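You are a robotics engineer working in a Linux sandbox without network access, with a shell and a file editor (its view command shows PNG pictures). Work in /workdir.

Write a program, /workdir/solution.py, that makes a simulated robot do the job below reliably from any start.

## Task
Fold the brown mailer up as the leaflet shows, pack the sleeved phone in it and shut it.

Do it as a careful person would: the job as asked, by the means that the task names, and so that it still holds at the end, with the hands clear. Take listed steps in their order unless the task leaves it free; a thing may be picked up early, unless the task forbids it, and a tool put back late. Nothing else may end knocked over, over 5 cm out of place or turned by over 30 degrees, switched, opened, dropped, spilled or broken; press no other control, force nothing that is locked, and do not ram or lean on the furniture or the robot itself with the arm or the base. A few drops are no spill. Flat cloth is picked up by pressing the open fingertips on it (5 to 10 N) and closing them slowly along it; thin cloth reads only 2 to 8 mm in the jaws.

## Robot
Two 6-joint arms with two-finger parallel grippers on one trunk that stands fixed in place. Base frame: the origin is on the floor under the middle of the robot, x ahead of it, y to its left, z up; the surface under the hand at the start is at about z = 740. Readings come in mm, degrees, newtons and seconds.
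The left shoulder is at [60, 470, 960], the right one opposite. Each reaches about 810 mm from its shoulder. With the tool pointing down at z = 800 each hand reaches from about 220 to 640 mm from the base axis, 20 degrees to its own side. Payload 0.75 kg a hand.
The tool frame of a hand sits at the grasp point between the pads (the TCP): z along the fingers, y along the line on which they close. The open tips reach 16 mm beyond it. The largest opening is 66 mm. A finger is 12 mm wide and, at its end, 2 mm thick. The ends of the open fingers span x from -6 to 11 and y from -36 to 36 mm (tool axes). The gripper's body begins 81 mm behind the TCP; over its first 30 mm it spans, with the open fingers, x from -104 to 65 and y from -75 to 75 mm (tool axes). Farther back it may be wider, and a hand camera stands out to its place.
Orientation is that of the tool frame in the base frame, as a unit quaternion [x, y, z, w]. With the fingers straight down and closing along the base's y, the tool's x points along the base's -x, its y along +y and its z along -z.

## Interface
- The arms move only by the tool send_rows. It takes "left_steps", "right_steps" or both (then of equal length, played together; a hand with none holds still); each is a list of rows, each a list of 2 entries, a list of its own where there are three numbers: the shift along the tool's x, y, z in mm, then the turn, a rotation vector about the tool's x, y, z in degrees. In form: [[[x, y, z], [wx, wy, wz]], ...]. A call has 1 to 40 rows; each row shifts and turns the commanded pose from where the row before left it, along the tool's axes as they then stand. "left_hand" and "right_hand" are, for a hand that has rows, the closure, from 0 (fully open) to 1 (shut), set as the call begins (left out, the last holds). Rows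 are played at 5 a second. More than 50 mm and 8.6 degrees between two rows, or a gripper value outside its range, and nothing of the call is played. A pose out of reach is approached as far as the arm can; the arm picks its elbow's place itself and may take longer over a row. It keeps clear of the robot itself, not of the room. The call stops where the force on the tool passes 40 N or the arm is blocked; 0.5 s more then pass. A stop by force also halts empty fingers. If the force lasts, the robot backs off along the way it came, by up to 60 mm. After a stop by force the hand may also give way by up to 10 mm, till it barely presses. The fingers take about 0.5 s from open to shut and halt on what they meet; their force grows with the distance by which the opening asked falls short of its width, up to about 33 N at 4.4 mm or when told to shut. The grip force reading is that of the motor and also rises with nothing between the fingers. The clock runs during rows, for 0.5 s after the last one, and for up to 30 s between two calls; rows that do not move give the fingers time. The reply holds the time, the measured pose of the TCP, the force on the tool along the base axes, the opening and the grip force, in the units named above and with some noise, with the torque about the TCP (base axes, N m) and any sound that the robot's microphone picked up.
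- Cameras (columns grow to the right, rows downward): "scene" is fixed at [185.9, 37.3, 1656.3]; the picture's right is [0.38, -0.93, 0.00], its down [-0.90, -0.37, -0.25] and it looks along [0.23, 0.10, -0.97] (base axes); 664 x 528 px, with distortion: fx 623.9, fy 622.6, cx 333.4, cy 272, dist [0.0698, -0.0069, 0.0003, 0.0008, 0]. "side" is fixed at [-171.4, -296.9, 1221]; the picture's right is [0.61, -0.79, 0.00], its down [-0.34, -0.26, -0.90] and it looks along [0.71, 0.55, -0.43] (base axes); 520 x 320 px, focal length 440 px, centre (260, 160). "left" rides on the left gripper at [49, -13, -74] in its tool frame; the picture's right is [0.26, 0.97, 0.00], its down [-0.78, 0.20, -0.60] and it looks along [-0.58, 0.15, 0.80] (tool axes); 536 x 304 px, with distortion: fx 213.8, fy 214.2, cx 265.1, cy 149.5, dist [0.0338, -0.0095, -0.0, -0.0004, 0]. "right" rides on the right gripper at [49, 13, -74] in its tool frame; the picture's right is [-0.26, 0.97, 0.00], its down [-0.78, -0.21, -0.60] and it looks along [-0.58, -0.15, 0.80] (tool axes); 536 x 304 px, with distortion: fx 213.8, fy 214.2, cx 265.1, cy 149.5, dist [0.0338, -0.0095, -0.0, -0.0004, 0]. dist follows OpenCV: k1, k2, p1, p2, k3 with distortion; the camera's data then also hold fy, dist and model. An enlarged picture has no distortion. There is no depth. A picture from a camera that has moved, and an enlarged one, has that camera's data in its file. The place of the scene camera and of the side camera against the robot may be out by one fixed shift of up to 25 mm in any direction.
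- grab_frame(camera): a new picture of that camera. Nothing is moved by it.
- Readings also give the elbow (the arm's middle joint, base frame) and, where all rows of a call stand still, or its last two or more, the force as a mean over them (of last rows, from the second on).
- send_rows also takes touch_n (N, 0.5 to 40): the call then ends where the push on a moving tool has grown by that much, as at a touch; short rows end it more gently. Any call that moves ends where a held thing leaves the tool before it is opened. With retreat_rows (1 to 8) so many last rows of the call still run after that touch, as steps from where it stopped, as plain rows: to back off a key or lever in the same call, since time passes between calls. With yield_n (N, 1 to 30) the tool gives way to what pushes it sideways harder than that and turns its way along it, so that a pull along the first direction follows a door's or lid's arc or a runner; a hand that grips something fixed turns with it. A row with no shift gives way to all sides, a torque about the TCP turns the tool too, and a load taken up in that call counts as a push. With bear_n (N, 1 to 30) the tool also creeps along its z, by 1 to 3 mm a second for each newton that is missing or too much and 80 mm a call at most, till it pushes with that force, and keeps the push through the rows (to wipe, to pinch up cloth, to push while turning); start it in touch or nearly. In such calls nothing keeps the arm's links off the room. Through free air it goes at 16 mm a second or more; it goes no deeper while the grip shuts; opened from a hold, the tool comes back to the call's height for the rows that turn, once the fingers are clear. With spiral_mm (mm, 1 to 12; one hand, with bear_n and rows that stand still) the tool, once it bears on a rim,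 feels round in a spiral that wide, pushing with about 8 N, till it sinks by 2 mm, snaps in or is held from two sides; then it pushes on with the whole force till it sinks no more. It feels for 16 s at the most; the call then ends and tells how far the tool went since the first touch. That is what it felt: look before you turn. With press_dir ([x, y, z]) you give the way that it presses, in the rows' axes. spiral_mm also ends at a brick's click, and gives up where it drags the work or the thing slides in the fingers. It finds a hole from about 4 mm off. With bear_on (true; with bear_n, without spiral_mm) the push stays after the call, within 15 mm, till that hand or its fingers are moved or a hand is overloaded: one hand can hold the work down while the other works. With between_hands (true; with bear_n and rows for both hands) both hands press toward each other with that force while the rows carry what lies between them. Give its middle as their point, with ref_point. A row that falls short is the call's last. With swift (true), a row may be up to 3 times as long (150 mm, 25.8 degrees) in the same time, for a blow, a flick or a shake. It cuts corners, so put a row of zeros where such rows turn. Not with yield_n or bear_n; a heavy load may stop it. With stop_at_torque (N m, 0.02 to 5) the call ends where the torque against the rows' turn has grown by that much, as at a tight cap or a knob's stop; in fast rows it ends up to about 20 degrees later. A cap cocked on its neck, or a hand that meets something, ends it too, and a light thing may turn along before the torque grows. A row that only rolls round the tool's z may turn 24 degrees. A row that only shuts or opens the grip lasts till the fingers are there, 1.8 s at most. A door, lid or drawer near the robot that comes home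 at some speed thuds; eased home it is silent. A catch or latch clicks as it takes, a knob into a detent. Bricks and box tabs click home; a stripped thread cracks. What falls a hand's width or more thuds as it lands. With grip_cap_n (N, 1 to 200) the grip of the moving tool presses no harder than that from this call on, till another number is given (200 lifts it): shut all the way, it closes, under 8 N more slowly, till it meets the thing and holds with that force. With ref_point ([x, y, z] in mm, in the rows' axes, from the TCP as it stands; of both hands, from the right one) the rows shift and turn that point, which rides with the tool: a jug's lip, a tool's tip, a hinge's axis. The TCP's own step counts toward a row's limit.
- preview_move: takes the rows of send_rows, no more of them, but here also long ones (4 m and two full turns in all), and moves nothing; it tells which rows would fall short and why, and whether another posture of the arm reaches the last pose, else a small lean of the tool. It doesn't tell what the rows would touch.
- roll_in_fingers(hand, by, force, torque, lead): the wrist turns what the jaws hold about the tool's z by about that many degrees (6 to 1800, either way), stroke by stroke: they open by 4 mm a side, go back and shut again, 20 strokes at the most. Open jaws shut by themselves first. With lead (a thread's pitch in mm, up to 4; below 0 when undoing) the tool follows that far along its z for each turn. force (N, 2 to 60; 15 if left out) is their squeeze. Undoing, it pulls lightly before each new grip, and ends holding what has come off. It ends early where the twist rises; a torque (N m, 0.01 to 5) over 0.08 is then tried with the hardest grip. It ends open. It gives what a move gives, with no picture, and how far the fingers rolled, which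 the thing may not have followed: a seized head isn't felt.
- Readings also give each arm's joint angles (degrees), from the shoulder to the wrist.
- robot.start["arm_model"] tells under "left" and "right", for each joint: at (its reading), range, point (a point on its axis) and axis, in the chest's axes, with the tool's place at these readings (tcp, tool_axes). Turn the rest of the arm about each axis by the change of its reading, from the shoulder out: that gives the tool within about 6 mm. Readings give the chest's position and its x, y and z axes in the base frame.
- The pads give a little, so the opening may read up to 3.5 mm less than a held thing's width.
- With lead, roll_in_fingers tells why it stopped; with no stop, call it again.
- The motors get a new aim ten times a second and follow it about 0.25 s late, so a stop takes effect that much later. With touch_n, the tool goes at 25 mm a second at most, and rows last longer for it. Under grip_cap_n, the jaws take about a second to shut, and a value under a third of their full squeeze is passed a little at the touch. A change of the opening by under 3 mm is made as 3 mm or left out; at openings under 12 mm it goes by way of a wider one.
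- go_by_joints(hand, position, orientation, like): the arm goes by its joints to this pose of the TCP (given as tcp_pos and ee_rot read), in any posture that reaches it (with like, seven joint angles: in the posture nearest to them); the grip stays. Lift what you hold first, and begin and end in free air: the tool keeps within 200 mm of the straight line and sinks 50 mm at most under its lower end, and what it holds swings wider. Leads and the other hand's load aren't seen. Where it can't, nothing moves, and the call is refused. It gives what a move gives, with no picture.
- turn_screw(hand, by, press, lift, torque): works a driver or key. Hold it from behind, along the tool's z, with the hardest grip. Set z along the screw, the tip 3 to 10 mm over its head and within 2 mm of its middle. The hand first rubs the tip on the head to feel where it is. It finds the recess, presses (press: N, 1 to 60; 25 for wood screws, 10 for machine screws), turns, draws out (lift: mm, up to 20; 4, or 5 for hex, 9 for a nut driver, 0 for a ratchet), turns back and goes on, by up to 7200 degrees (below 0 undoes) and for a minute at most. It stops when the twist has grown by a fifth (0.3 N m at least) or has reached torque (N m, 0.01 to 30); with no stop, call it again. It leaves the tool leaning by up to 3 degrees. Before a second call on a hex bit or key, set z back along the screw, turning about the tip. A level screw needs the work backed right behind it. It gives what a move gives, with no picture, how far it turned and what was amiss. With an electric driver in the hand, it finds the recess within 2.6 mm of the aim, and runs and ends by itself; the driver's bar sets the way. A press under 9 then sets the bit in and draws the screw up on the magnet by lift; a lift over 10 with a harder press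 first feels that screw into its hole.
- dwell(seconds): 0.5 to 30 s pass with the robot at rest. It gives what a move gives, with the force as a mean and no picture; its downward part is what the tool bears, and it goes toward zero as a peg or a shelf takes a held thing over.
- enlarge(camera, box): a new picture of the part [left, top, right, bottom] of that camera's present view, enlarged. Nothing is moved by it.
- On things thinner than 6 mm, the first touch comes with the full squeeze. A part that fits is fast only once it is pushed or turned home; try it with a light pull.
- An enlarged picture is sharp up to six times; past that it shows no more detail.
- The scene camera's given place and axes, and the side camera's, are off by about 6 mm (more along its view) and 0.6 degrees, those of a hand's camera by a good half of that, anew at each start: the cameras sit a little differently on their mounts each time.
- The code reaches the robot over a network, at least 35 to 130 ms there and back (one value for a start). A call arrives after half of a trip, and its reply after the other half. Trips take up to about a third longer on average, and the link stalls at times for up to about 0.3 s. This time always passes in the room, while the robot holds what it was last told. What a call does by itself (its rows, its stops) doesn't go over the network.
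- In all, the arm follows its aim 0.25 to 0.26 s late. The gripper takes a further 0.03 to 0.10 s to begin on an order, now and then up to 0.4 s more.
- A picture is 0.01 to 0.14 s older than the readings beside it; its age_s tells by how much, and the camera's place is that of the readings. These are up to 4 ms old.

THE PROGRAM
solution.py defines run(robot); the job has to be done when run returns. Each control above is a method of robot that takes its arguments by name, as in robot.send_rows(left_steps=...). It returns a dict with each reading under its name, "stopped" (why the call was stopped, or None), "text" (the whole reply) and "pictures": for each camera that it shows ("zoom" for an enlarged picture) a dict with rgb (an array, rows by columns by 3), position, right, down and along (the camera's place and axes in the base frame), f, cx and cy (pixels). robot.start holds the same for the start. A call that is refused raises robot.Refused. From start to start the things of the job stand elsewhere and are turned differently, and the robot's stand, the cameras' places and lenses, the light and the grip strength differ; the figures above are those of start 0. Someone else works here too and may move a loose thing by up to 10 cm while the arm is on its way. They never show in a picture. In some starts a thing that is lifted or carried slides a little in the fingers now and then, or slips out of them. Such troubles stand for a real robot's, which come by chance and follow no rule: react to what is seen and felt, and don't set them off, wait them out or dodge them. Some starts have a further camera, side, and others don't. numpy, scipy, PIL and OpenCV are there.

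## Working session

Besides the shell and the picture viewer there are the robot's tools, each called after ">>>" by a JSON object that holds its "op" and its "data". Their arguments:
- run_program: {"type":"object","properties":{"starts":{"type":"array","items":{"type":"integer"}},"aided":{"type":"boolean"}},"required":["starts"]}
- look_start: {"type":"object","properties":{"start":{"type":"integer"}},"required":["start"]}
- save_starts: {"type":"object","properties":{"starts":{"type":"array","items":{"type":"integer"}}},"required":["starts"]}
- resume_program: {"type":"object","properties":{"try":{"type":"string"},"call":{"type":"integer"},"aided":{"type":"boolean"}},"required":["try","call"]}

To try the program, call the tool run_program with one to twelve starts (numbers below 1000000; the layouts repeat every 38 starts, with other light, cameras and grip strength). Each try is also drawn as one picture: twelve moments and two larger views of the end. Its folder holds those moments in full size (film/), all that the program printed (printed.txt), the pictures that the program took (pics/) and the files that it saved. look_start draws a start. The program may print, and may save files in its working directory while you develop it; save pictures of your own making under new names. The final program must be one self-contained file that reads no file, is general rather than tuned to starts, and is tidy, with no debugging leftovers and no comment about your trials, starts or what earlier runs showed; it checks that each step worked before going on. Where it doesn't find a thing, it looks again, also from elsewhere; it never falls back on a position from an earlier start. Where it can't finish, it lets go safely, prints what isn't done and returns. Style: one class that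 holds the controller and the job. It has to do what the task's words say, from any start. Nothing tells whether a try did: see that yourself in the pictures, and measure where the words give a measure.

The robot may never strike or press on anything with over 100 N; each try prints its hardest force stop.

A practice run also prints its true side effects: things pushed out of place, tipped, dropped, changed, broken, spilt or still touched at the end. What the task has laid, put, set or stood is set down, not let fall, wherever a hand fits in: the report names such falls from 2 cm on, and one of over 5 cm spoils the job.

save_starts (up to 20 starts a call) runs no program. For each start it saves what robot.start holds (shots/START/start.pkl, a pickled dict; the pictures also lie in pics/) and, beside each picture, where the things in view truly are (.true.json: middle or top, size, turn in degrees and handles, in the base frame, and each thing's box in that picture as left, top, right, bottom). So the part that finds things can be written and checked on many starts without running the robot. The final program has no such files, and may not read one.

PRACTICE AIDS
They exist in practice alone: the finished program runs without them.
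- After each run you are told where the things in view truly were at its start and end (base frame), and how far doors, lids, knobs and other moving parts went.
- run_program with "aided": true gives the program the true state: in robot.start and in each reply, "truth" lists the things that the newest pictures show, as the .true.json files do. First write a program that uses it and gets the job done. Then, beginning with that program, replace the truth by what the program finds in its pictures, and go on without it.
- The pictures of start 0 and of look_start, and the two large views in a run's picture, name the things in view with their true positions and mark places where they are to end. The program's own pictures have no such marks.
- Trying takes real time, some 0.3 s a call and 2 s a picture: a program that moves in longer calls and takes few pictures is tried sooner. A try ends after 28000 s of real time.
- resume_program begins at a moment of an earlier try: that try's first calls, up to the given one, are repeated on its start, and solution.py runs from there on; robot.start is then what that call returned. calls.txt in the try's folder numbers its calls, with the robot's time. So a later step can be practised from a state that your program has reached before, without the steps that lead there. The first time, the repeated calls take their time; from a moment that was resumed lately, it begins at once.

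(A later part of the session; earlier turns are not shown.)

```bash
cd /workdir; cat src/g_job.py src/f_lid.py
```

```text
    # ------------------------------------------------------------ the job

    def attempt(self, what, done, step, look, tries=3):
        """Repeat a step, and look at its result, till it has worked."""
        for number in range(tries):
            if done():
                return
            self.note('STEP', what, number)
            try:
                step(number)
            except (Trouble, self.robot.Refused) as trouble:
                print(f'{what}: {trouble}')
                self.withdraw()
            look()
        if not done():
            raise Trouble(f'could not {what}')

    def fold(self, what, creases, least, step, tries=3):
        """Bend some creases till their angles add up to enough."""
        self.attempt(what, lambda: sum(self.angle[name] for name in creases) >= least, step, lambda: self.look(*creases), tries)

    def move_tray(self, goal, what):
        def step(_):
            self.find_phone()
            spots = [((x * 63, y * 93, 5.5), 90 * abs(x)) for x, y in ((1, 0), (-1, 0), (0, 1), (0, -1))]
            rim = apply(self.frame('base'), RIM_POINT) if self.angle['back'] < 20 else self.box[None, :3, 3]
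            def merit(spot):
                place = apply(self.tray, spot[0])
                phone = (abs(apply(inv(self.phone), place)[:2]) - (28, 63)).max()
                return min(phone, 30) + min(norm(rim - place, axis=1).min(), 50) + 20 * abs(spot[0][0] / 63) - .05 * place[1]
            self.carry('right', *max(spots, key=merit), between(self.tray, goal), 30, 24)
        self.attempt(what, lambda: near(self.tray, goal, 14, 14), step, self.find_tray)

    def park_tray(self):
        """Slide the tray aside, out of the way of the flaps."""
        self.find_tray()
        self.tray_place = self.tray
        width = apply(self.tray, block(65, 95, 0, 0))[:, 1].max() - self.tray[1, 3]
        self.move_tray(on_table(np.clip(self.tray[0, 3], 360, 400), min(self.tray[1, 3], -222 - width), yaw_of(self.tray)), 'slide the tray aside')

    def lay_blank(self):
        """Slide the flat blank to the middle, with its lid to the left."""
        goal = on_table(np.clip(self.far - 205, 315, 345), 18, 0)
        self.attempt('lay the blank ready', lambda: near(self.box, goal, 12, 4), lambda _: self.slide_blank(goal), self.find_blank, 8)

    def station(self, x, y, mm=14, degrees=5):
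        """Bring the mailer, by its front wall, to a place where its lid points away from the robot."""
        goal = on_table(min(x, self.far - self.depth()), y, -90)

        def step(_):
            hand = 'right' if wrap(yaw_of(self.box) + 90) > 30 or y < self.box[1, 3] - 20 else 'left'
            spot = apply(inv(self.box) @ self.frame('front'), (-SIDE[hand] * 30, -78, MID))
            self.carry(hand, spot, 0, self.route(goal))
        self.attempt('move the mailer', lambda: near(self.box, goal, mm, degrees), step, self.look, 4)

    def depth(self):
        return 192 if self.angle['back'] < 60 else 130

    def raise_walls(self):
        def pry_front(number):
            self.pry('right', (-45, -54), 90, 90, 45, (23, 29, 35))

        def pry_tuck(number):
            self.pry('left', (0, 203.5), -90, -90, 39, (23, 29, 35))

        def front(number):
            self.hold('left', 0, 0, aim(-90, 45))
            self.raise_flap('right', (-25, -54), 90, aim(90, 48, 90), lambda a: span((45,), (a,)), self.angle['front'], 145, 6.2)
            self.leave('left', 20)

        def lid_edge(a):
            return span((45, 104.5, 39), (a, self.angle['lid'], self.angle['tuck']))

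        def back_half(number):
            self.hold('right', 0, 8, aim(90, 55))
            self.raise_flap('left', (0, 54), -90, aim(-90, 48, -90), lid_edge, self.angle['back'], 90, 1.6, overlap=20)
            self.leave('right', 20)

        def back(number):
            self.station(318, 70, 12, 4)
            self.hold('right', 108, -3, aim(180, 43), 18)
            self.raise_flap('left', (-10, 54), -90, aim(-5, 58), lid_edge, self.angle['back'], 150, 1.5, opening=0, overlap=22)
            self.leave('right', 10)

        self.fold('lift the front wall', ['front'], 8, pry_front)
        self.fold('lift the tuck flap', ['tuck'], 8, pry_tuck)
        self.fold('raise the front wall', ['front'], 75, front)
        self.fold('lift the back wall', ['back'], 30, back_half)
        self.fold('raise the back wall', ['back'], 66, back)

    def fold_ears(self):
        for hand in HANDS[::-1]:
            s, other = -SIDE[hand], OTHER[hand]
            for end, push in (('back', self.fold_back_ear), ('front', self.fold_front_ear)):
                def step(number):
                    self.station(368, 15, 16, 6)
                    self.hold(other, -s * 112, 0, aim(90 - s * 90, 45), 40)
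                    push(hand)
                    self.leave(other, 10)
                self.fold(f'fold the {hand} {end} ear', [f'{hand} {end} ear'], 72, step)

    def fold_sides(self):
        for hand in HANDS[::-1]:
            s, other = -SIDE[hand], OTHER[hand]
            names = [f'{hand} {part}' for part in ('outer', 'top', 'inner')]

            def lift(number):
                self.station(350, 20 + s * 20)
                self.pry(hand, (s * 145.1, -2), 90 + s * 90, -s * 90, 42.2, (23, 30, 37))

            def hold():
                self.station(350, 20 + s * 20, 20, 6)
                self.hold(other, -s * 32, -8, leaning(-s * 22, 2, -90), 0)

            def stand(number):
                hold()
                _, top, inner = loose = [self.angle[name] for name in names]
                shapes = np.array([loose, (90, top + 8, inner + 6), (90, max(55, top + 9), max(55, inner + 7))])
                totals = shapes.sum(1)
                edge = lambda total: span((45, 6.9, 42.2), [np.interp(total, totals, crease) for crease in shapes.T])
                self.raise_flap(hand, (s * 93.2, -8), 90 + s * 90, leaning(s * 42, 0, -90 + s * 10), edge, totals[0], totals[2], 3.5, overlap=12)
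                self.leave(other, 10)

            def roll(number):
                hold()
                self.roll_over(hand)
                self.leave(other, 10)

            self.fold(f'lift the {hand} side flap', names, 8, lift)
            self.attempt(f'raise the {hand} side wall', lambda: self.angle[names[0]] > 35, stand, lambda: self.look(*names))
            self.fold(f'roll the {hand} side wall over', names, 255, roll)

    def pack_phone(self):
        def step(number):
            self.station(365, -5)
            self.pack('right', self.phone @ pose((0, 0, 16)))

        def look():
            self.look()
            self.find_phone()

        self.find_phone()
        self.attempt('pack the phone', lambda: (abs(apply(inv(self.box), self.phone[:3, 3])[:2]) < (30, 28)).all(), step, look, 4)

    def shut_lid(self):
        for hand in HANDS:
            def step(number):
                self.station(365, 0, 25, 8)
                self.clamp_lid(OTHER[hand])
                self.fold_wing(hand)
                self.unclamp(OTHER[hand])
            self.fold(f'bend the {hand} wing', [f'{hand} wing'], 78, step)
        self.fold('bend the tuck flap', ['tuck'], 42, lambda number: self.bend_tuck('right', 100))

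        def shut(number):
            self.station(366, -8, 14, 6)
            self.shut('right')
        self.fold('shut the lid', ['lid'], 86, shut)

    def return_tray(self):
        """Slide the mailer out of the tray's place, and the tray back."""
        clear = apply(self.tray_place, block(65, 95, 0, 0))[:, 1].max() + 140
        goal = on_table(self.box[0, 3], clear + 15, yaw_of(self.box))
        self.attempt('slide the mailer aside', lambda: self.box[1, 3] > clear,
                     lambda _: self.drag({'left': (0, 0, 47)}, between(self.box, goal), 10), self.look)
        self.find_tray()
        turn = (yaw_of(self.tray_place) - yaw_of(self.tray) + 90) % 180 - 90
        self.move_tray(on_table(*self.tray_place[:2, 3], yaw_of(self.tray) + turn), 'slide the tray back')

    def prepare(self):
        for hand in sorted(HANDS, key=lambda hand: -SIDE[hand] * self.where(hand)[1, 3]):
            self.jump(hand, self.rest_pose(hand))
        self.survey()
        self.find_leaflet()
        self.park_tray()
        self.find_blank()
        self.lay_blank()
        self.survey()

    def run(self):
        try:
            for stage in (self.prepare, self.raise_walls, self.fold_ears, self.fold_sides, self.pack_phone, self.shut_lid, self.return_tray):
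                stage()
                self.dump(stage.__name__)
        except (Trouble, self.robot.Refused) as trouble:
            self.withdraw()
            print(f'The job is not done: {trouble}')

    # ------------------------------------------------------------ packing and shutting

    def pack(self, hand, phone):
        """Take the phone by its long sides and lay it in the mailer."""
        s = -SIDE[hand]
        grips = [place(apply(phone, (0, 0, -2)), aim(yaw_of(phone) + turn, 90)) for turn in (90, -90)]
        grip = max(grips, key=lambda target: self.room(hand, [target]))
        self.contact[hand] = TIP
        self.enter(hand, pose((0, 0, 40)) @ grip, OPEN, out=0, up=60)
        way_down = line(self.wanted(hand), grip, 5, 1)
        self.bend(hand, way_down, [np.zeros(3)] * len(way_down), 3, touch_n=20)
        self.stay(hand, 7, grip=0, grip_cap_n=20)
        self.dbg('gripped', hand)
        self.force[hand] = np.array([0, 0, 2.])
        self.shift(hand, (0, 0, 58), 8, loaded=True)
        self.dbg('lifted', hand)
        at = lambda x, y, z: self.at((x, y, z), leaning(0, -13, 90 + s * 90))
        for stop in (at(s * 200, -22, 78), at(0, -19, 78), at(0, -17, 56)):
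            self.glide(hand, stop, 16, 5, loaded=True)
        way_down = line(self.wanted(hand), at(0, 2, 20), 4, 1)
        self.bend(hand, way_down, [self.force[hand]] * len(way_down), 3, loaded=True)
        self.dbg('down', hand)
        self.stay(hand, 3, force=(0, 0, -3), loaded=True)
        self.dbg('set', hand)
        self.stay(hand, 4, force=(0, 0, 0), grip=OPEN, grip_cap_n=200)
        self.dbg('open', hand)
        self.glide(hand, at(0, 0, 36), 5)
        self.glide(hand, at(0, -22, 66), 8)
        self.glide(hand, at(s * 200, -30, 100))
        self.gate[hand] = None
        self.leave(hand)

    def clamp_lid(self, hand):
        """Hold the upright lid by its top."""
        s, lid = -SIDE[hand], self.frame('lid')
        axes = lid[:3, :3] @ rot(-90) @ leaning(s * 35, 0, 90 + s * 90)
        target = place(apply(lid, (s * 38, 200, MID)), axes)
        self.contact[hand] = TIP
        self.enter(hand, pose(-60 * axes[:, 2]) @ target, 40, out=60, up=30)
        self.glide(hand, target, 10)
        self.stay(hand, 5, grip=0)

    def unclamp(self, hand):
        self.stay(hand, 4, force=(0, 0, 0), grip=40)
        self.shift(hand, -60 * self.wanted(hand)[:3, 2], 15)
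        self.leave(hand)

    def fold_wing(self, hand):
        s = -SIDE[hand]
        axes = lambda a: leaning(s * 52, np.interp(a, (0, 90, 160), (12, 0, -12)), -90)
        self.push_round(hand, f'{hand} wing', (s * 109, 168, 0), axes, 158, 4)

    def bend_tuck(self, hand, last):
        """Press the edge of the tuck flap forward and down while the lid stands upright."""
        s, first, lid = -SIDE[hand], self.angle['tuck'], self.angle['lid']
        axes = self.box[:3, :3] @ aim(90 + s * 90, 20, s * 90)
        under = -np.sign(axes[2, 1])
        self.contact[hand] = point = np.array([0, under * 19.6, -24])

        def at(angle):
            frame = self.frame('tuck', lid=np.interp(angle, (first, 20, 50, 100), (lid, 13, 10, 0)), tuck=angle)
            return place(apply(frame, (s * 54, 242.5, MID)) + (0, 0, MID), axes, point)

        self.enter(hand, pose((0, 0, 25)) @ at(first), 0, out=60, up=30)
        self.glide(hand, pose((0, 0, 3)) @ at(first), 6)
        angles = np.r_[steps(first, 20, 2), steps(20, last, 4)]
        extra = self.bend(hand, [at(a) for a in angles], [np.array([0, 0, -4.])] * len(angles), 5)
        self.follow(hand, [pose(extra) @ at(last)])
        self.wait(10)
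        self.dbg('held', hand)
        angles = steps(last, .5 * last, 6)
        self.follow(hand, [at(a) for a in angles], [np.zeros(3)] * len(angles))
        self.shift(hand, (0, 0, 25))
        self.dbg('off', hand)
        self.leave(hand)

    def shut(self, hand):
        """Straddle the corner of the lid: one finger pushes the tuck flap in, the other the lid down."""
        s, other = -SIDE[hand], OTHER[hand]
        lid, tuck, opening = self.angle['lid'], self.angle['tuck'], 40
        heading = 90 + s * 90
        front = -np.sign(aim(heading, 90)[1, 1])
        axes = lambda lid: self.box[:3, :3] @ leaning(s * 6, -np.interp(lid, (64, 76, 90), (14, 23, 25)), heading)

        def lead(*stages):
            poses, forces = [], []
            for start, end in zip(np.array(stages), np.array(stages[1:])):
                for t in steps(0, 1, 1 / (abs(end - start) / (3, 5)).max()):
                    a, b = start + (end - start) * t
                    frame = self.frame('tuck', lid=a, tuck=b)
                    poses.append(place(apply(frame, (0, 227.5, -.5)), axes(a), fingertip(front, opening)))
                    forces.append(max(0, b - tuck) * .08 * frame[:3, 2] - (0, 0, 2 * (a > 60)))
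            return poses, forces

        poses, forces = lead((lid, tuck - 25), (lid, tuck), (lid + 15, tuck + 15), (54, tuck + 15))
        self.contact[hand] = fingertip(front, opening)
        self.enter(hand, pose((0, 0, 25)) @ poses[0], opening, out=60, up=30)
        self.glide(hand, poses[0], 8)
        self.bend(hand, poses, forces, 3)
        spot = apply(inv(self.box) @ self.frame('lid', lid=56), (-s * 30, 105, 0))
        self.hold(other, *spot[:2], leaning(-s * 40, 0, 90 - s * 90), 0, z=spot[2])
        self.dbg('backed', other)
        self.bend(hand, *lead((54, tuck + 15), (59, 90), (63, 107), (72, 105), (76, 100)), 6)
        self.contact[hand] = fingertip(-front, opening)
        on_lid = lambda a, y: place(apply(self.frame('lid', lid=a), (0, y, 0)), axes(a), self.contact[hand])
        poses = [on_lid(76, y) for y in (171, 175, 179, 183)] + [on_lid(a, 183) for a in steps(76, 92, 2)]
        self.bend(hand, poses, [np.array([0, 0, -3.])] * len(poses), 3)
        self.goal[hand] = self.joints(hand)
        self.stay(hand, force=(0, 0, -10))
        self.dbg('pressed', hand)
        self.leave(other, up=20)
        self.wait(10)
        self.dbg('shut', hand)
        self.leave(hand, up=40)
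```

```bash
cd /workdir; cat src/b_vision.py src/d_look.py
```

```text
# ---------------------------------------------------------------- pictures

# Hues as the logarithms of red and of blue over green.
HUES = {'grey': (0, -.03), 'table': (-.19, -.14), 'card': (.21, -.32), 'paper': (.06, -.15), 'tray': (-.18, .24),
        'sleeve': (.27, -.02), 'phone': (.6, -.08), 'label': (.08, -.6), 'other': (-.5, .55)}
KIND = {name: index for index, name in enumerate(HUES)}


def camera_frame(picture):
    u, _, v = np.linalg.svd(np.c_[picture['right'], picture['down'], picture['along']])
    return pose(picture['position'], u @ v)


def make_view(picture, frame):
    """A picture with its camera, balanced in colour by the table, and what each pixel shows."""
    rgb = cv2.GaussianBlur(picture['rgb'].astype(np.float32), (0, 0), .7) + 4
    hue = np.log(rgb[..., ::2] / rgb[..., 1:2])
    table = (norm(hue - HUES['table'], axis=2) < .13) & (rgb[..., 1] > 40)
    if table.mean() > .02:
        cast = (np.median(hue[table], axis=0) - HUES['table']).astype(np.float32)
        hue -= cast
        rgb[..., ::2] /= np.exp(cast)
    kinds = np.argmin([((hue - np.float32(known)) ** 2).sum(2) for known in HUES.values()], axis=0).astype(np.uint8)
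    bright = np.median(rgb[table, 1]) if table.any() else 120
    kinds[(rgb.max(2) < 25) | (kinds == KIND['paper']) & (rgb[..., 1] < .75 * bright)] = KIND['grey']
    return SimpleNamespace(rgb=rgb, kinds=kinds, frame=frame, centre=np.array([picture['cx'], picture['cy']]) - .5,
                           focal=np.array([picture['f'], picture.get('fy', picture['f'])]),
                           dist=picture.get('dist', np.zeros(5)))


def project(view, points, frame=None):
    """Pixels of points; those that the lens cannot see land far outside the picture."""
    local = apply(inv(view.frame if frame is None else frame), points)
    seen = norm(local[..., :2], axis=-1) < 1.6 * local[..., 2]
    x, y = np.moveaxis(local[..., :2] / np.where(seen, local[..., 2], 1e9)[..., None], -1, 0)
    k1, k2, p1, p2, k3 = view.dist
    r = x * x + y * y
    bent = np.stack([x * k + 2 * p1 * x * y + p2 * (r + 2 * x * x), y * k + p1 * (r + 2 * y * y) + 2 * p2 * x * y], -1)
    return np.where(seen[..., None], bent * view.focal + view.centre, -1000)


def sample(image, pixels, smooth=True):
    return cv2.remap(image, pixels.astype(np.float32), None, cv2.INTER_LINEAR if smooth else cv2.INTER_NEAREST)


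def table_map(view, xs, ys):
    """What a view shows at a grid of places on the table."""
    x, y = np.meshgrid(xs, ys, indexing='ij')
    return sample(view.kinds, project(view, np.stack([x, y, 0 * x + TABLE], -1)), smooth=False)


def search(views, solids, kinds, guess, reach, turns, cell):
    """The pose near a guess at which some solids best cover the pixels of their kinds, and how well they do."""
    def shadows(view, turn):
        eye, frame = view.frame[:3, 3], guess @ pose(turn=rot(z=turn))
        placed = [apply(frame, solid) - eye for solid in solids]
        return [eye[:2] - guess[:2, 3] + p[:, :2] * (TABLE - eye[2]) / p[:, 2:] for p in placed]

    size = math.ceil((max(norm(np.vstack(shadows(view, turn)), axis=1).max()
                          for view in views for turn in turns[::4]) + 20) / cell)
    offsets = np.arange(-size - reach // cell, size + reach // cell + 1) * cell
    worth = np.array([1 if name in kinds else 0 if name in ('grey', 'paper') else -1 for name in HUES], np.float32)
    maps = [worth[table_map(view, guess[0, 3] + offsets, guess[1, 3] + offsets)] for view in views]
    band = cv2.getStructuringElement(cv2.MORPH_ELLIPSE, (2 * (12 // cell) + 1,) * 2)
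    best = (-1, guess)
    for turn in turns:
        scores = []
        for view, seen in zip(views, maps):
            cover = np.zeros((2 * size + 1,) * 2, np.float32)
            for shadow in shadows(view, turn):
                cv2.fillConvexPoly(cover, cv2.convexHull(np.int32((shadow[:, ::-1] / cell + size) * 16)), 1, shift=4)
            wide = cv2.dilate(cover, band)
            scores.append(cv2.matchTemplate(seen, 2 * cover - wide, cv2.TM_CCORR) / wide.sum())
        i, j = np.unravel_index(np.argmax(sum(scores)), scores[0].shape)
        total = sum(score[i, j] for score in scores)
        if total > best[0]:
            best = total, on_table(guess[0, 3] + offsets[size + i], guess[1, 3] + offsets[size + j], yaw_of(guess) + turn)
    return best[1], best[0]


def block(half_x, half_y, bottom, top):
    return np.array([(x, y, z) for x in (-half_x, half_x) for y in (-half_y, half_y) for z in (bottom, top)], float)


def mailer_solids(angles):
    frames = panel_frames(np.eye(4), angles)
    return [apply(frames[name], [(x, y, MID) for x, y in panel[3]]) for name, panel in PANELS.items()]


def blank_map():
    """The number of the panel at every half millimetre of the flat blank, 0 beside it."""
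    image = np.zeros((760, 880), np.uint8)
    for number, panel in enumerate(PANELS.values(), 1):
        cv2.fillPoly(image, [np.int32((np.array(panel[3]) + BLANK_CORNER) * 32)], number, shift=4)
    return image


def rim_samples():
    """Points along the outlines of the panels: their panel, their place and their outward normal."""
    samples = []
    for index, panel in enumerate(PANELS.values()):
        corners = np.array([(x, y, 0.) for x, y in panel[3]])
        following = np.roll(corners, -1, axis=0)
        up = np.array([0, 0, np.sign(np.cross(corners, following)[:, 2].sum())])
        for a, b in zip(corners, following):
            count = round(norm(b - a) / 5)
            samples += [(index, a + (b - a) * (i + .5) / count, np.cross(b - a, up) / norm(b - a)) for i in range(count)]
    return [np.array(column) for column in zip(*samples)]


BLANK_CORNER = np.array([220, 120])
BLANK = blank_map()
RIM_PANEL, RIM_POINT, RIM_NORMAL = rim_samples()


def frame_stack(box, angles):
    return np.array(list(panel_frames(box, angles).values()))


def carried(frames, points):
    return np.einsum('nij,nj->ni', frames[:, :3, :3], points) + frames[:, :3, 3]


def first_hit(frames, eye, rays):
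    """How far along each ray from the eye the first panel lies."""
    nearest = np.full(len(rays), np.inf)
    for number, frame in enumerate(frames, 1):
        start, ways = apply(inv(frame), eye), rays @ frame[:3, :3]
        for face in (0, CARD):
            far = (face - start[2]) / (ways[:, 2] + 1e-9)
            cells = np.clip((start[:2] + far[:, None] * ways[:, :2] + BLANK_CORNER) * 2 + .5, 0, (879, 759)).astype(int)
            nearest = np.where((BLANK[cells[:, 1], cells[:, 0]] == number) & (far > 0), np.minimum(nearest, far), nearest)
    return nearest


def contour(view, frame, frames):
    """The edges of the mailer that stand out in a view: for each sample its panel, its place on the
    panel, its pixel, the way out across it, and whether more card lies behind it."""
    eye, own = frame[:3, 3], frames[RIM_PANEL]
    local = np.einsum('nji,nj->ni', own[:, :3, :3], eye - own[:, :3, 3]) - RIM_POINT
    above = local[:, 2] > MID
    points = RIM_POINT + np.outer(above != ((local * RIM_NORMAL).sum(1) > 0), (0, 0, CARD))
    places = carried(own, points)
    rays, along = places - eye, carried(own, points + np.cross(RIM_NORMAL, (0, 0, 1))) - places
    out = np.cross(rays, along)
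    out *= (np.sign((out * (places - carried(own, RIM_POINT - 3 * RIM_NORMAL + (0, 0, MID)))).sum(1)) / norm(out, axis=1))[:, None]
    distance = norm(rays, axis=1)
    gap = np.min([(first_hit(frames, eye, rays + out * mm) - 1) * distance for mm in (1, 4.5)], axis=0)
    pixels = project(view, places, frame)
    tangent = project(view, places + along, frame) - pixels
    across = np.c_[tangent[:, 1], -tangent[:, 0]] / (norm(tangent, axis=1, keepdims=True) + 1e-9)
    across *= np.sign((across * (project(view, places + out, frame) - pixels)).sum(1))[:, None]
    keep = (gap > 5) & (pixels > 3).all(1) & (pixels < np.array(view.kinds.shape[::-1]) - 4).all(1)
    return RIM_PANEL[keep], points[keep], pixels[keep], across[keep], np.isfinite(gap[keep])


def edge_offsets(view, pixels, across, inner, reach):
    """How far across each expected edge the picture has one, in pixels, and how clearly."""
    ticks = np.arange(-reach - 3, reach + 3.1, .5)
    spots = pixels[:, None] + across[:, None] * ticks[:, None]
    rgb, kinds = sample(view.rgb, spots), sample(view.kinds, spots, smooth=False)
    red, light = rgb[..., 0] - rgb[..., 1], rgb.sum(2)
    level = light[:, 4:-8] + light[:, 8:-4] + 60
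    outline = (red[:, 4:-8] - red[:, 8:-4]) / level * 25 * (kinds[:, 12:] == KIND['table'])
    shading = abs(light[:, 4:-8] - light[:, 8:-4]) / level * 6 * (kinds[:, 12:] == KIND['card'])
    strength = np.where(inner[:, None], shading, outline) * (kinds[:, :-12] == KIND['card'])
    ticks, rows = ticks[6:-6], np.arange(len(pixels))
    peak = np.clip(np.argmax(strength / (1 + (ticks / reach) ** 2), axis=1), 1, len(ticks) - 2)
    before, at, after = (strength[rows, peak + i] for i in (-1, 0, 1))
    fine = np.clip((before - after) / np.minimum(before - 2 * at + after, -1e-6), -1, 1) / 4
    return ticks[peak] + fine, np.clip(2 * at - .3, 0, 1)


def fit(views, box, angles, slack, reaches):
    """Move the mailer, its creases and the cameras till the model's edges lie on those in the views. The slack
    tells how far 'box' and 'camera' (mm, degrees) and each named crease may be off. Gives the box,
    the angles, the cameras' frames and the share of the outline that was found in place."""
    creases = [name for name in slack if name in PANELS]
    sigma = np.r_[np.array(slack['box'])[[0, 0, 1]], [slack[name] for name in creases],
                  np.tile(np.repeat(slack['camera'], 3), len(views))]

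    def state(x):
        moves = x[3 + len(creases):].reshape(-1, 6)
        return (box @ pose((x[0], x[1], 0), rot(z=x[2])),
                {**angles, **{name: angles[name] + change for name, change in zip(creases, x[3:])}},
                [view.frame @ pose(move[:3], rot(*move[3:])) for view, move in zip(views, moves)])

    def misses(x):
        *shape, cameras = state(x)
        frames = frame_stack(*shape)
        return np.concatenate([((project(view, carried(frames[panels], points), camera) - targets) * across).sum(1)
                               for view, camera, (panels, points, targets, across, *_) in zip(views, cameras, edges)])

    x = np.zeros(len(sigma))
    for reach in reaches:
        *shape, cameras = state(x)
        edges = []
        for view, camera in zip(views, cameras):
            panels, points, pixels, across, inner = contour(view, camera, frame_stack(*shape))
            offsets, clear = edge_offsets(view, pixels, across, inner, reach) if len(panels) else (np.zeros(0),) * 2
            edges.append((panels, points, pixels + across * offsets[:, None], across, clear, inner))
        clear, inner = (np.concatenate([edge[i] for edge in edges]) for i in (4, 5))
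        miss = misses(x)
        slopes = np.array([(misses(x + step) - miss) / .01 for step in np.eye(len(x)) * .01]).T
        change = np.zeros(len(x))
        for _ in range(5):
            weights = clear * np.where(inner, .3, 1) / (1 + ((miss + slopes @ change) * 4 / reach) ** 2) / reach
            change = -np.linalg.solve(slopes.T @ (slopes * weights[:, None]) + np.diag(sigma ** -2.),
                                      slopes.T @ (weights * miss) + x / sigma ** 2)
        x += change
    return (*state(x), ((abs(misses(x)) < 1.2) & (clear > .2) & ~inner).sum() / max(100, (~inner).sum()))

    # ------------------------------------------------------------ looking

    def take(self, name, reply, key):
        """A view from a picture of a camera, with the camera where it truly is."""
        picture = reply['pictures'][key]
        view = make_view(picture, camera_frame(picture))
        if name in HANDS:
            view.readings = joints_for(name, view.frame @ inv(CAMERA_MOUNT[name]))
            view.frame = tool_pose(name, view.readings + self.zero[name]) @ self.mount[name]
        elif self.scene_frame is not None:
            view.frame = self.scene_frame
        return view

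    def view(self, name):
        return self.take(name, self.robot.grab_frame(camera=name), name)

    def close_view(self, hand, point, half_width):
        """An enlarged view of the surroundings of a point."""
        picture = self.robot.start['pictures'][hand]
        x, y, depth = apply(inv(self.where(hand) @ self.mount[hand]), point)
        size = np.array(picture['rgb'].shape[1::-1])
        half = np.minimum(picture['f'] * half_width / depth * np.array([1, .8]), size / 2)
        middle = np.clip(np.array([picture['cx'], picture['cy']]) + picture['f'] * np.array([x, y]) / depth, half, size - half)
        return self.take(hand, self.robot.enlarge(camera=hand, box=np.r_[middle - half, middle + half].astype(int).tolist()), 'zoom')

    def find_blank(self):
        """Find the flat blank anywhere on the table: from above, else with the hands' cameras."""
        for name in ('scene',) + HANDS:
            view = self.view(name)
            box, quality = search([view], mailer_solids({}), ('card',), on_table(380, 60, 0), 360, np.arange(0, 360, 4), 6)
            if quality > .35:
                self.box, *_, share = fit([view], box, self.angle, {'box': (20, 5), 'camera': (.1, .01)}, (8, 4, 2, 2))
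                if share > .35:
                    return view
        raise Trouble('the blank was not found')

    def survey(self):
        """Photograph the flat blank from many postures, and learn from that where the arms and cameras truly are."""
        for _ in range(3):
            self.find_blank()
            before, shots = self.box, []
            centre = apply(before, BLANK_MIDDLE)
            for hand in HANDS:
                s = SIDE[hand]
                anchor = np.array([np.clip(centre[0], 330, 390), s * np.clip(s * centre[1], 30, 230), TABLE])
                for azimuth, dip, roll in SURVEY:
                    spot = anchor - aim(-s * azimuth, dip)[:, 2] * (140 + .4 * norm(anchor - centre))
                    target = facing(spot, centre, s * roll)
                    if self.room(hand, [target]) > 3:
                        self.swing(hand, target)
                        self.stay(hand, 1)
                        shots += self.locate_camera(hand)
                self.leave(hand)
            scene = self.find_blank()
            if norm(self.box[:3, 3] - before[:3, 3]) < 3 and min(sum(shot[0] == h for shot in shots) for h in HANDS) >= 3:
                self.surveys.append((before, shots))
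                self.adjust(scene)
                return
        raise Trouble('the cameras could not be matched to the blank')

    def locate_camera(self, hand):
        """The joint readings of a hand and the frame of its camera over the blank, if it sees enough."""
        view = self.view(hand)
        box, _ = search([view], mailer_solids({}), ('card',), self.box, 90, np.arange(-12, 13, 2), 4)
        _, _, (frame,), share = fit([view], box, self.angle, {'box': (.01, .01), 'camera': (20, 6)}, (16, 8, 4, 2, 2, 2))
        self.note('shot', hand, share)
        return [(hand, view.readings, inv(box) @ frame)] if share > .4 else []

    def adjust(self, scene):
        """Solve for the zeros of the joints, the mounts of the cameras and the places of the surveyed blanks."""
        def unpack(x):
            zeros = dict(zip(HANDS, (x[:6], x[12:18])))
            mounts = {hand: CAMERA_MOUNT[hand] @ pose(m[:3], rot(*m[3:])) for hand, m in zip(HANDS, (x[6:12], x[18:24]))}
            return zeros, mounts, [box @ pose((a, b, 0), rot(z=c)) for (box, _), (a, b, c) in zip(self.surveys, x[24:].reshape(-1, 3))]

        def misses(x):
            zeros, mounts, boxes = unpack(x)
            rows = [.4 * x / sigma]
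            for box, (_, shots) in zip(boxes, self.surveys):
                for hand, q, frame in shots:
                    seen, expected = box @ frame, tool_pose(hand, q + zeros[hand]) @ mounts[hand]
                    rows += [apply(seen - expected, (0, 0, 110)), 2 * rotvec(seen[:3, :3] @ expected[:3, :3].T)]
            return np.concatenate(rows)

        sigma = np.array(([.5, .7, .7, 2, 2, 2] + [2.5] * 3 + [.3] * 3) * 2 + [30, 30, 5] * len(self.surveys))
        result = least_squares(misses, np.zeros(len(sigma)), loss='soft_l1', f_scale=1.5, x_scale=sigma)
        self.note('adjust', result.fun[len(sigma):].std(), result.x)
        zeros, self.mount, boxes = unpack(result.x)
        for hand in HANDS:
            self.goal[hand] = self.goal[hand] + zeros[hand] - self.zero[hand]
        self.zero = zeros
        scene.frame = camera_frame(self.robot.start['pictures']['scene'])
        seen, *_ = fit([scene], search([scene], mailer_solids({}), ('card',), boxes[-1], 90, np.arange(-4, 5), 3)[0],
                       self.angle, {'box': (20, 5), 'camera': (.1, .01)}, (6, 3, 2))
        scene.frame = boxes[-1] @ inv(seen) @ scene.frame
        self.box, _, (self.scene_frame,), _ = fit([scene], boxes[-1], self.angle, {'box': (.01, .01), 'camera': (15, .6)}, (3, 2, 2))

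    def find_leaflet(self):
        """Learn how far the table is free ahead."""
        xs = np.arange(420, 760, 4)
        kinds = table_map(self.view('scene'), xs, np.arange(-260, 460, 4))
        paper = cv2.morphologyEx(np.uint8(kinds == KIND['paper']), cv2.MORPH_OPEN, np.ones((3, 3), np.uint8))
        count, labels, stats, _ = cv2.connectedComponentsWithStats(cv2.dilate(paper, np.ones((5, 5), np.uint8)))
        large = [i for i in range(1, count) if stats[i, cv2.CC_STAT_AREA] > 600]
        self.far = min([xs[(paper & (labels == i)).any(1)].min() for i in large] + [xs[-1]])

    def find_thing(self, name, solids, kinds, guess):
        """Find a thing on the table, with the right hand's camera from several places if need be."""
        views = [self.view('scene')]
        for y in (None, -260, -80):
            if y is not None:
                self.swing('right', pose((330, y, 1000), aim(0, 90)))
                views = [self.view('right')]
                self.leave('right')
            found, quality = search(views, solids, kinds, guess, 360, np.arange(0, 180, 6), 6)
            self.note(name, found[:2, 3], yaw_of(found), quality)
            if quality > .3:
                return search(views, solids, kinds, found, 14, np.arange(-6, 7, 1.5), 2)[0]
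        raise Trouble(f'the {name} was not found')

    def find_tray(self):
        self.tray = self.find_thing('tray', [block(65, 95, 0, 11)], ('tray', 'sleeve', 'phone', 'label'), on_table(380, -150, 0))

    def find_phone(self):
        self.phone = self.find_thing('phone', [block(28, 63, 4, 28)], ('sleeve', 'phone', 'label'), on_table(380, -150, 0))

    def look(self, *creases):
        """Find the mailer's place and the angles of its creases anew; the named ones may have turned far."""
        self.tlook(creases)
```

```bash
cd /workdir; cat dev/dj.py; cat dev/dry.py; cat dev/t4.py; tail -40 runs/069_start41/printed.txt
```

```text
"""dev wrapper round the assembled job"""
import glob,json,pickle,numpy as np
src=''.join(open(f).read() for f in sorted(glob.glob('/workdir/src/[a-y]_*.py'))); open('/workdir/dev/job.py','w').write(src)
from job import *
np.set_printoptions(precision=1,suppress=True,linewidth=220)
NM={'front wall':'front','back wall':'back','lid':'lid','tuck flap':'tuck'}
for h in HANDS: NM.update({f'{h} {a}':f'{h} {b}' for a,b in {'outer wall':'outer','wall top':'top','inner wall':'inner','front ear':'front ear','back ear':'back ear','lid wing':'wing'}.items()})
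SH=lambda n:''.join(w[0].upper() if w in HANDS else w[0]+'e' if w in('front','back') and 'ear' in n else '' if w=='ear' else w for w in n.split())
def fit_truth(T):
    A=[];B=[]
    if 'brown mailer' not in T: return None
    A.append((0,0)); B.append(T['brown mailer']['centre'][:2]); y0=T['brown mailer']['yaw']
    for k,p in (('front wall',(0,-54)),('back wall',(0,54)),('left outer wall',(-93.2,0)),('right outer wall',(93.2,0))):
        if 'brown mailer '+k in T: A.append(p); B.append(T['brown mailer '+k]['pivot'][:2])
    A=np.c_[np.array(A,float),np.zeros(len(A))]; B=np.array(B)
    x=least_squares(lambda x:np.r_[(apply(on_table(*x),A)[:,:2]-B).ravel(),x[2]-y0],[*B[0],y0]).x
    return on_table(*x)
class Spy:
    def __init__(s,r): s.r=r; s.n=0
    def __getattr__(s,n):
        f=getattr(s.r,n)
        if not callable(f) or n=='Refused': return f
        def g(**k):
            s.n+=1; r=f(**k)
            if 'out of reach' in r.get('text',''): print('SHORT',[l[:300] for l in r['text'].split('\n') if 'reach' in l])
            if r.get('stopped'): print('STOP',r['stopped'][:70])
            if r.get("heard"): print("HEARD",r["heard"])
            return r
        return g
class Dev(MailerJob):
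    quiet=False
    def truth(s,*cams):
        T={}
        for c in cams:
            for t in s.robot.grab_frame(camera=c).get('truth',[]): T[t['name']]=t
        return T,{NM[k[13:]]:t['now'] for k,t in T.items() if k[13:] in NM}
    def dbg(s,tag,hand=None,cams=None):
        if s.quiet is True: return
        T,a=({},{}) if s.quiet==2 else s.truth(*(cams or ([hand] if hand else ['scene']))); m=T.get('brown mailer',{}); o=''
        if hand:
            Mi=inv(s.box); w=s.reply[hand+'_opening']; c=s.contact[hand]; c=np.array([c[0],np.sign(c[1])*w/2,c[2]])
            o=f"pt {apply(Mi@s.where(hand),c)} err {apply(Mi@s.where(hand),TIP)-apply(Mi@s.wanted(hand),TIP)} w {w} g {s.reply[hand+'_gripper_force']} F {s.reply[hand+'_ft_force']@s.box[:3,:3]} oF {s.reply[OTHER[hand]+'_ft_force']@s.box[:3,:3]}"
        last=getattr(s,'_a',{}); (print if s.quiet!=2 else s.trace)(tag,o,{SH(k):v for k,v in a.items() if abs(v-last.get(k,0))>1.2},*([m['centre'],m['yaw'],m['tilt']] if m else [])); s._a={**last,**{k:v for k,v in a.items() if abs(v-last.get(k,0))>1.2}}
    def trace(s,*a): print(s.robot.n,*a,file=open('trace.txt','a'))
    def __init__(s,robot): super().__init__(Spy(robot))
    def play(s,h,path,*a,**k):
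        super().play(h,path,*a,**k)
        if not isinstance(s.robot.r,type): open('log.txt','a').write(' '.join(f'{v:.3f}' for v in np.r_[SIDE[h],s.goal[h],s.heading[h],s.force[h],s.joints(h)-s.goal[h],s.reply[h+'_ft_force'],getattr(s,'bias',{h:np.zeros(6)})[h]])+'\n')
    def note(s,*a):
        if a[0]=='STEP': s.trace(*a)
        if a[0]!='shot' or a[2]<.45: print(*[round(float(v),2) if isinstance(v,(float,np.floating)) else v for v in a])
    def take(s,n,r,k):
        v=super().take(n,r,k); s.__dict__.setdefault('T',{}).update({t['name']:t for t in r.get('truth',[])}); s.__dict__.setdefault('P',{})[n]=(r['pictures'][k],v.frame); return v
    def tlook(s,creases=()):
        s.T={}; P=s.P={}; s.view('scene')
        for h in HANDS: s.close_view(h,apply(s.box,(0,40,50)),230)
        a={NM[k[13:]]:t['now'] for k,t in s.T.items() if k[13:] in NM}; b=fit_truth(s.T); old=(s.box,dict(s.angle))
        if b is not None and 'back' not in a and 'brown mailer lid' in s.T:
            p=apply(inv(b),s.T['brown mailer lid']['pivot']); a['back']=math.degrees(math.atan2(p[2]-MID,p[1]-54))
        if b is not None: s.box=s.gauge@b
        s.angle.update(a); s.nlook=getattr(s,'nlook',0)+1
        pickle.dump(dict(pics=P,old=old,creases=creases,box=s.box,angle=dict(s.angle),fresh=list(a),T=s.T),open(f'look{s.nlook:02}.pk','wb'))
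        print('LOOK',s.box[:2,3],round(yaw_of(s.box),1),{SH(k):v for k,v in s.angle.items() if abs(v-old[1][k])>1})
    def adjust(s,scene):
        super().adjust(scene); b=fit_truth(getattr(s,'T',{}))
        if b is not None: s.gauge=s.box@inv(b); print('GAUGE',s.box[:2,3]-b[:2,3],round(yaw_of(s.gauge),2))
    def dump(s,name='state'):
        pickle.dump({a:v for a,v in s.__dict__.items() if a not in('robot','reply','P')}|{'ncall':s.robot.n+1},open(name+'.pkl','wb')); s.robot.dwell(seconds=.5); print('DUMP',name,s.robot.n)
    def load(s,run,name='state',call=0):
        s.__dict__.update(pickle.load(open(glob.glob(f'/workdir/runs/{run}*/{name}.pkl')[0],'rb')))
        s.robot.n=int(call) if call else 0
        s.quiet=False; s.robot.start=pickle.load(open('/workdir/shots/0/start.pkl','rb'))
        s.robot.start['pictures']['scene']=json.load(open(glob.glob(f'/workdir/runs/{run}*/pics/000_scene.json')[0])) if 'scene0' not in s.__dict__ else s.scene0
        s.scene0=s.robot.start['pictures']['scene']
    def snap(s,hand,name,box=(150,60,390,240)):
        cv2.imwrite(name+'.png',s.robot.enlarge(camera=hand,box=list(box))['pictures']['zoom']['rgb'][...,::-1])
    def tipsnap(s,hand,point,half=16):
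        pic=s.robot.start['pictures'][hand]; x,y,d=apply(inv(s.mount[hand]),point); m=np.array([pic['cx'],pic['cy']])+pic['f']*np.array([x,y])/d; h=pic['f']*half/d*np.array([1,.75])
        im=s.robot.enlarge(camera=hand,box=np.r_[m-h,m+h].astype(int).tolist())['pictures']['zoom']['rgb'][...,::-1]
        s.__dict__.setdefault('ims',[]).append(cv2.resize(im,(400,300),interpolation=cv2.INTER_AREA))
    def sheet(s,name='sheet',n=4):
        ims=s.ims+[s.ims[0]*0]*(-len(s.ims)%n); cv2.imwrite(name+'.png',np.vstack([np.hstack(ims[i:i+n]) for i in range(0,len(ims),n)])); s.ims=[]
    def stages(s,*names):
        try:
            for n in names: getattr(s,n)(); s.dump(n)
        except (Trouble,s.robot.Refused) as t: print('NOT DONE',t); s.dump('fail')
"""offline dry run: reach and clearances"""
from dj import *
from scipy.spatial import cKDTree
def _loft(secs,step):
    P=[]
    for (s0,*a),(s1,*b) in zip(secs,secs[1:]):
        for t in np.linspace(0,1,max(2,int((s1-s0)/step)+1)):
            x0,x1,y0,y1=np.array(a)*(1-t)+np.array(b)*t; z=16-(s0+(s1-s0)*t)
            xs=np.linspace(x0,x1,max(2,int((x1-x0)/step)+1)); ys=np.linspace(y0,y1,max(2,int((y1-y0)/step)+1))
            P+=[(x,y,z) for i,x in enumerate(xs) for j,y in enumerate(ys) if t in(0,1) or i in(0,len(xs)-1) or j in(0,len(ys)-1)]
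    return np.array(P)
FING=_loft([(0,-2.5,9.5,0,2),(52,-20,17,3.2,25),(80,-30,22,5,31),(97,-30,25,5,31)],4)
def _body(g):
    return np.vstack([_loft(s,9) for s in ([(97,-35,25,-75,75),(125,-35,25,-75,75)],[(125,-30,30,-30,30),(216,-30,30,-30,30)],[(105,-104,-60,-23,23),(160,-104,-60,-23,23)],
      [(130,-60,-30,-15,15),(170,-60,-30,-15,15)],[(90,42,65,-13*g-12,-13*g+12),(115,25,65,-13*g-12,-13*g+12)])])
BODY={h:_body(SIDE[h]) for h in HANDS}
def fingers(w): return np.vstack([FING+[0,w/2,0],(FING+[0,w/2,0])*[1,-1,1]])
def poly_dist(P,o):
    a=np.array(o,float); b=np.roll(a,-1,0); e=b-a; keep=(e*e).sum(1)>1e-9; a=a[keep]; e=e[keep]; b=b[keep]
    d=P[:,None,:2]-a; t=np.clip((d*e).sum(2)/(e*e).sum(1),0,1); r=np.linalg.norm(d-t[...,None]*e,axis=2).min(1)
    y=P[:,None,1]; ins=(((a[:,1]>y)!=(b[:,1]>y))&(d[...,0]<e[:,0]*d[...,1]/np.where(e[:,1]==0,1e-9,e[:,1]))).sum(1)%2==1
    return np.hypot(np.where(ins,0,r),np.maximum(0,abs(P[:,2]-1.4)-1.4))
def panels_dist(P,F,skip=(),far=30):
    best=(far,'')
    for n,(_,_,_,o) in PANELS.items():
        if n in skip: continue
        L=apply(inv(F[n]),P); o=np.array(o); m=(abs(L[:,2])<best[0]+3)&(L[:,:2]>o.min(0)-best[0]).all(1)&(L[:,:2]<o.max(0)+best[0]).all(1)
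        if m.any():
            d=poly_dist(L[m],o).min()
            if d<best[0]: best=(d,n)
    return best
def cloud(h,M,w):
    f=fingers(w); b=apply(M,BODY[h])
    try:
        q=joints_for(h,M); F=links(h,q); arm=np.linspace(F[2][:3,3],F[4][:3,3],16); b=np.vstack([b,arm-[0,0,25],arm+[0,25,0],arm-[0,25,0]])
    except Trouble: q=None
    return apply(M,f[f[:,2]<10]),b,q
def report(h,M,w,box,ang,skip=()):
    F=panel_frames(box,ang); f,b,q=cloud(h,M,w); A=np.vstack([f,b])
    flat=tuple(n for n in PANELS if F[n][2,2]>.999 and abs(F[n][2,3]-TABLE)<2)
    slab=np.hypot(np.maximum(0,A[:,0]-170),np.maximum(0,np.maximum(A[:,2]-833,785-A[:,2]))).min()
    return dict(f=panels_dist(f,F,tuple(skip)+flat),b=panels_dist(b,F),tab=b[:,2].min()-740,slab=slab,q=q,xmax=A[:,0].max())
def apart(Ml,wl,Mr,wr):
    a=np.vstack(cloud('left',Ml,wl)[:2]); b=np.vstack(cloud('right',Mr,wr)[:2]); return cKDTree(a).query(b,distance_upper_bound=99)[0].min().clip(0,99)
def show(r): return f"fing {r['f'][0]:.0f} {SH(r['f'][1])} body {r['b'][0]:.0f} {SH(r['b'][1])} tab {r['tab']:.0f} slab {r['slab']:.0f} xmax {r['xmax']:.0f} q {None if r['q'] is None else np.round(r['q']).astype(int).tolist()}"
class Dry(Dev):
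    skip=(); quiet=True; every=2
    def __init__(s,box,angle={}):
        s._g={h:joints_for(h,s.rest_pose(h)) for h in HANDS}; s.goal={}
        class R: Refused=KeyError; start={h+'_opening':66 for h in HANDS}
        super().__init__(R); s.box=box; s.angle.update(angle); s.worst={}; s.rows=0
    def read_pose(s,h): return tool_pose(h,s.goal.get(h,s._g[h]))
    def commands(s,h,path,forces=None):
        o=OTHER[h]
        for q in list(path)[::-s.every]:
            M=tool_pose(h,q); r=report(h,M,s.opening[h],s.box,s.angle,s.skip)
            for k,v in (('fing',r['f']),('body',r['b']),('tab',(r['tab'],'')),('slab',(r['slab'],'')),('-x',(-r['xmax'],'')),('lee',(leeway(q),f'j{1+np.argmin(np.minimum(q-JOINT_RANGE[:,0],JOINT_RANGE[:,1]-q))}')),
                ('hands',(apart(*((M,s.opening[h],s.wanted(o),s.opening[o]) if h=='left' else (s.wanted(o),s.opening[o],M,s.opening[h]))),''))):
                if k not in s.worst or v[0]<s.worst[k][0]: s.worst[k]=(v[0],h[0]+':'+SH(v[1]))
        s.rows+=len(path); return super().commands(h,path,forces)
    def send(s,c,**k):
        for h in HANDS: s.reply[h+'_opening']=s.opening[h]+(10 if k.get('grip_cap_n',200)<200 else 0); s.reply[h+'_gripper_force']=8
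    def jump(s,h,M): s.goal[h]=s.solve(h,M)
    def wait(s,t): s.rows+=5*t
    def dbg(s,tag,*a,**k): s.mark(tag)
    def mark(s,tag=''):
        if s.worst: print(f'{tag:10}',' | '.join(f'{k} {v:.0f} {n}' for k,(v,n) in s.worst.items()),f'| t {s.rows/5:.0f}')
        s.worst={}
"""dry run of the whole job after prepare, with random outcomes"""
from dry import *
import sys,collections
class D(Dry):
    every=4
    def __init__(s,rng,far):
        s.rng=rng; U=rng.uniform
        super().__init__(on_table(np.clip(far-205,315,345)+U(-9,9),18+U(-9,9),U(-4,4))); s.far=far
        s.tray_place=on_table(U(300,450),U(-250,0),U(0,180)); s.tray=s.phone=on_table(U(360,400),U(-350,-300),yaw_of(s.tray_place))
    def dbg(s,*a,**k): pass
    def note(s,*a): pass
    def find_tray(s): pass
    def find_phone(s): pass
    def withdraw(s): raise SystemError
    def attempt(s,what,done,step,look,tries=3):
        if done(): return
        s.what=what; U=s.rng.uniform
        try: step(0)
        except Trouble as t:
            import traceback; FAIL[what+': '+str(t)+' @'+'/'.join(f.name for f in traceback.extract_tb(t.__traceback__)[1:4])].append((round(s.far),*s.box[:2,3].round(),round(yaw_of(s.box))))
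            for h in HANDS: s.gate[h]=None; s.jump(h,s.rest_pose(h)); s.opening[h]=66
        A=s.angle; h='left' if 'left' in what else 'right'
        if what=='lift the front wall': A['front']=U(8,18)
        if what=='lift the tuck flap': A['tuck']=U(8,18)
        if what=='raise the front wall': A['front']=U(78,92); A['left front ear']=A['right front ear']=U(-24,0)
        if what=='lift the back wall': A['back']=U(36,54); A['lid']=U(0,3)
        if what=='raise the back wall': A['back']=U(68,88); A['lid']=U(0,10)
        if what.endswith(' ear'): A[what[9:]]=U(74,90)
        if 'side flap' in what: A[h+' inner']=U(9,20)
        if what.endswith('side wall'): A[h+' outer']=U(45,58); A[h+' top']=U(25,42); A[h+' inner']=U(22,38)
        if 'wall over' in what: A[h+' outer']=A[h+' top']=A[h+' inner']=90; A['front']=U(84,90); A['back']=U(82,90)
        if 'wing' in what: A[h+' wing']=U(80,95)
        if what=='bend the tuck flap': A['tuck']=U(44,60)
        if what=='shut the lid': A['lid']=90; A['tuck']=90
        if what=='pack the phone': s.phone=s.box
        if what not in('move the mailer',): s.box=s.box@pose((U(-3,3),U(-3,3),0),rot(z=U(-1.5,1.5)))
        W=WORST[what]
        for k,v in s.worst.items():
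            if k not in W or v[0]<W[k][0]: W[k]=v
        s.worst={}; TIME[what]=s.rows/5; s.rows=0
    def carry(s,h,spot,az,route,*a):
        super().carry(h,spot,az,route,*a); U=s.rng.uniform
        if a: s.tray=route[-1]
        else: s.box=route[-1]@pose((U(-8,8),U(-8,8),0),rot(z=U(-4,4)))
    def drag(s,spots,route,*a): super().drag(spots,route,*a); s.box=route[-1]
FAIL=collections.defaultdict(list); WORST=collections.defaultdict(dict); TIME={}
if len(sys.argv)>2: D.commands=MailerJob.commands
for i in range(int(sys.argv[1])):
    rng=np.random.default_rng(i); j=D(rng,[512,724,560,620][i%4])
    for st in (j.raise_walls,j.fold_ears,j.fold_sides,j.pack_phone,j.shut_lid,j.return_tray): st()
for w,W in WORST.items(): print(f'{w:32}',' | '.join(f'{k} {v:.0f} {n}' for k,(v,n) in W.items() if k not in('fing','body')),f't {TIME[w]:.0f}')
for k,v in FAIL.items(): print(len(v),k,np.array(v[:4]).astype(int).tolist())
STEP lift the right side flap 0
STEP move the mailer 0
LOOK [348.3  39.3] -90.1 {}
STOP stopped in row 3 (right hand): the held thing left the tool; the comma
LOOK [348.2  43. ] -90.0 {'front': 89.3, 'Rinner': 18.4}
STEP raise the right side wall 0
LOOK [350.2  42.7] -90.1 {'Router': 52.0, 'Rtop': 37.6, 'Rinner': 26.4}
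STEP roll the right side wall over 0
DUMP held 533
bend pt [88.2 -8.2 63.5] err [-0.1 -0.2 -1. ] w 48.3 g 0.1 F [ 5.3 -3.6  2.4] oF [-3.1 -2.  18.3] {'Rtop': 48.1, 'Rinner': 31.0, 'Router': 70.9, 'front': 87.7, 'Rfe': 87.3, 'Lfe': 87.2, 'Rbe': 85.6, 'Lbe': 83.8, 'back': 78.2, 'lid': 6.1} [355.0, 39.0, 741.0] -90.0 0
bend pt [73.  -8.1 50.6] err [ 2.2 -0.4 -3.8] w 48.3 g 0.1 F [ 5.  -3.6  3.2] oF [-3.2 -2.1 18.7] {'Rtop': 61.4, 'Rinner': 38.3, 'Router': 82.5, 'Rfe': 88.6, 'Rbe': 87.4} [355.0, 39.0, 741.0] -91.0 0
bend pt [65.  -8.5 40.3] err [ 4.6 -0.8 -4.4] w 48.3 g 0.7 F [ 4.4 -2.7  4.9] oF [-2.8 -1.1 18.3] {'Rtop': 67.5, 'Router': 90.5, 'Rinner': 44.9, 'Rfe': 90.0, 'Rbe': 97.3} [355.0, 39.0, 741.0] -91.0 0
roll 200 pt [64.5 -9.  38. ] err [ 3.4 -1.  -4.1] w 36.5 g 0.7 F [ 5.  -3.5  3.2] oF [-3.2 -2.1 18.2] {'Rtop': 69.3, 'Rinner': 47.9, 'Router': 87.6, 'Rbe': 91.9} [355.0, 39.0, 741.0] -91.0 0
roll 215 pt [65.5 -9.  31.4] err [ 2.4 -1.  -4. ] w 34.2 g 0.0 F [ 5.4 -3.   3.7] oF [-3.2 -1.  18.3] {'Rtop': 67.5, 'Rinner': 60.6, 'Router': 90.2, 'Rbe': 95.2} [355.0, 39.0, 741.0] -91.0 0
roll 230 pt [ 67.1 -10.8  16.9] err [ 2.9 -2.7 -7.6] w 31.5 g 0.9 F [ 5.  -2.2  3. ] oF [-2.7 -2.3 18. ] {'Rinner': 81.4, 'Router': 88.2, 'Rtop': 65.6, 'Rbe': 90.1, 'back': 79.6} [355.0, 39.0, 741.0] -91.0 0
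roll 245 pt [ 70.7 -11.4   5.2] err [ 3.4 -3.4 -8.4] w 29.0 g 0.3 F [ 4.9 -4.2  3. ] oF [-3.1 -1.2 18.3] {'Rinner': 91.6, 'Rtop': 63.0} [355.0, 39.0, 741.0] -90.0 0
pinched pt [92.2 -9.8  3.8] err [ 2.4 -1.8 -5.2] w 8.2 g 32.7 F [ 7.6 -2.5  2.8] oF [-3.2 -0.1 18.7] {'Router': 90.4, 'Rinner': 117.0, 'back': 81.6} [356.0, 40.0, 741.0] -90.0 0
{'right outer': 90.4, 'right inner': 117.0, 'right front ear': 89.8, 'right top': 62.7, 'right back ear': 89.8, 'front': 87.6, 'back': 81.7, 'right wing': -0.8}
pressed pt [86.6 -1.2 48.8] err [ 0.7  0.1 -1.4] w 0.0 g 25.4 F [-6.   4.7 26. ] oF [-1.3  0.5 16.5] {'Rinner': 84.6, 'Rtop': 38.9, 'Rfe': 85.0, 'Router': 47.5, 'Rbe': 88.5, 'back': 83.9} [356.0, 39.0, 741.0] -90.0 0
{'right inner': 84.9, 'right top': 38.9, 'right front ear': 85.0, 'front': 87.6, 'right outer': 47.2, 'right back ear': 88.2, 'right wing': -0.8, 'back': 84.2}
```

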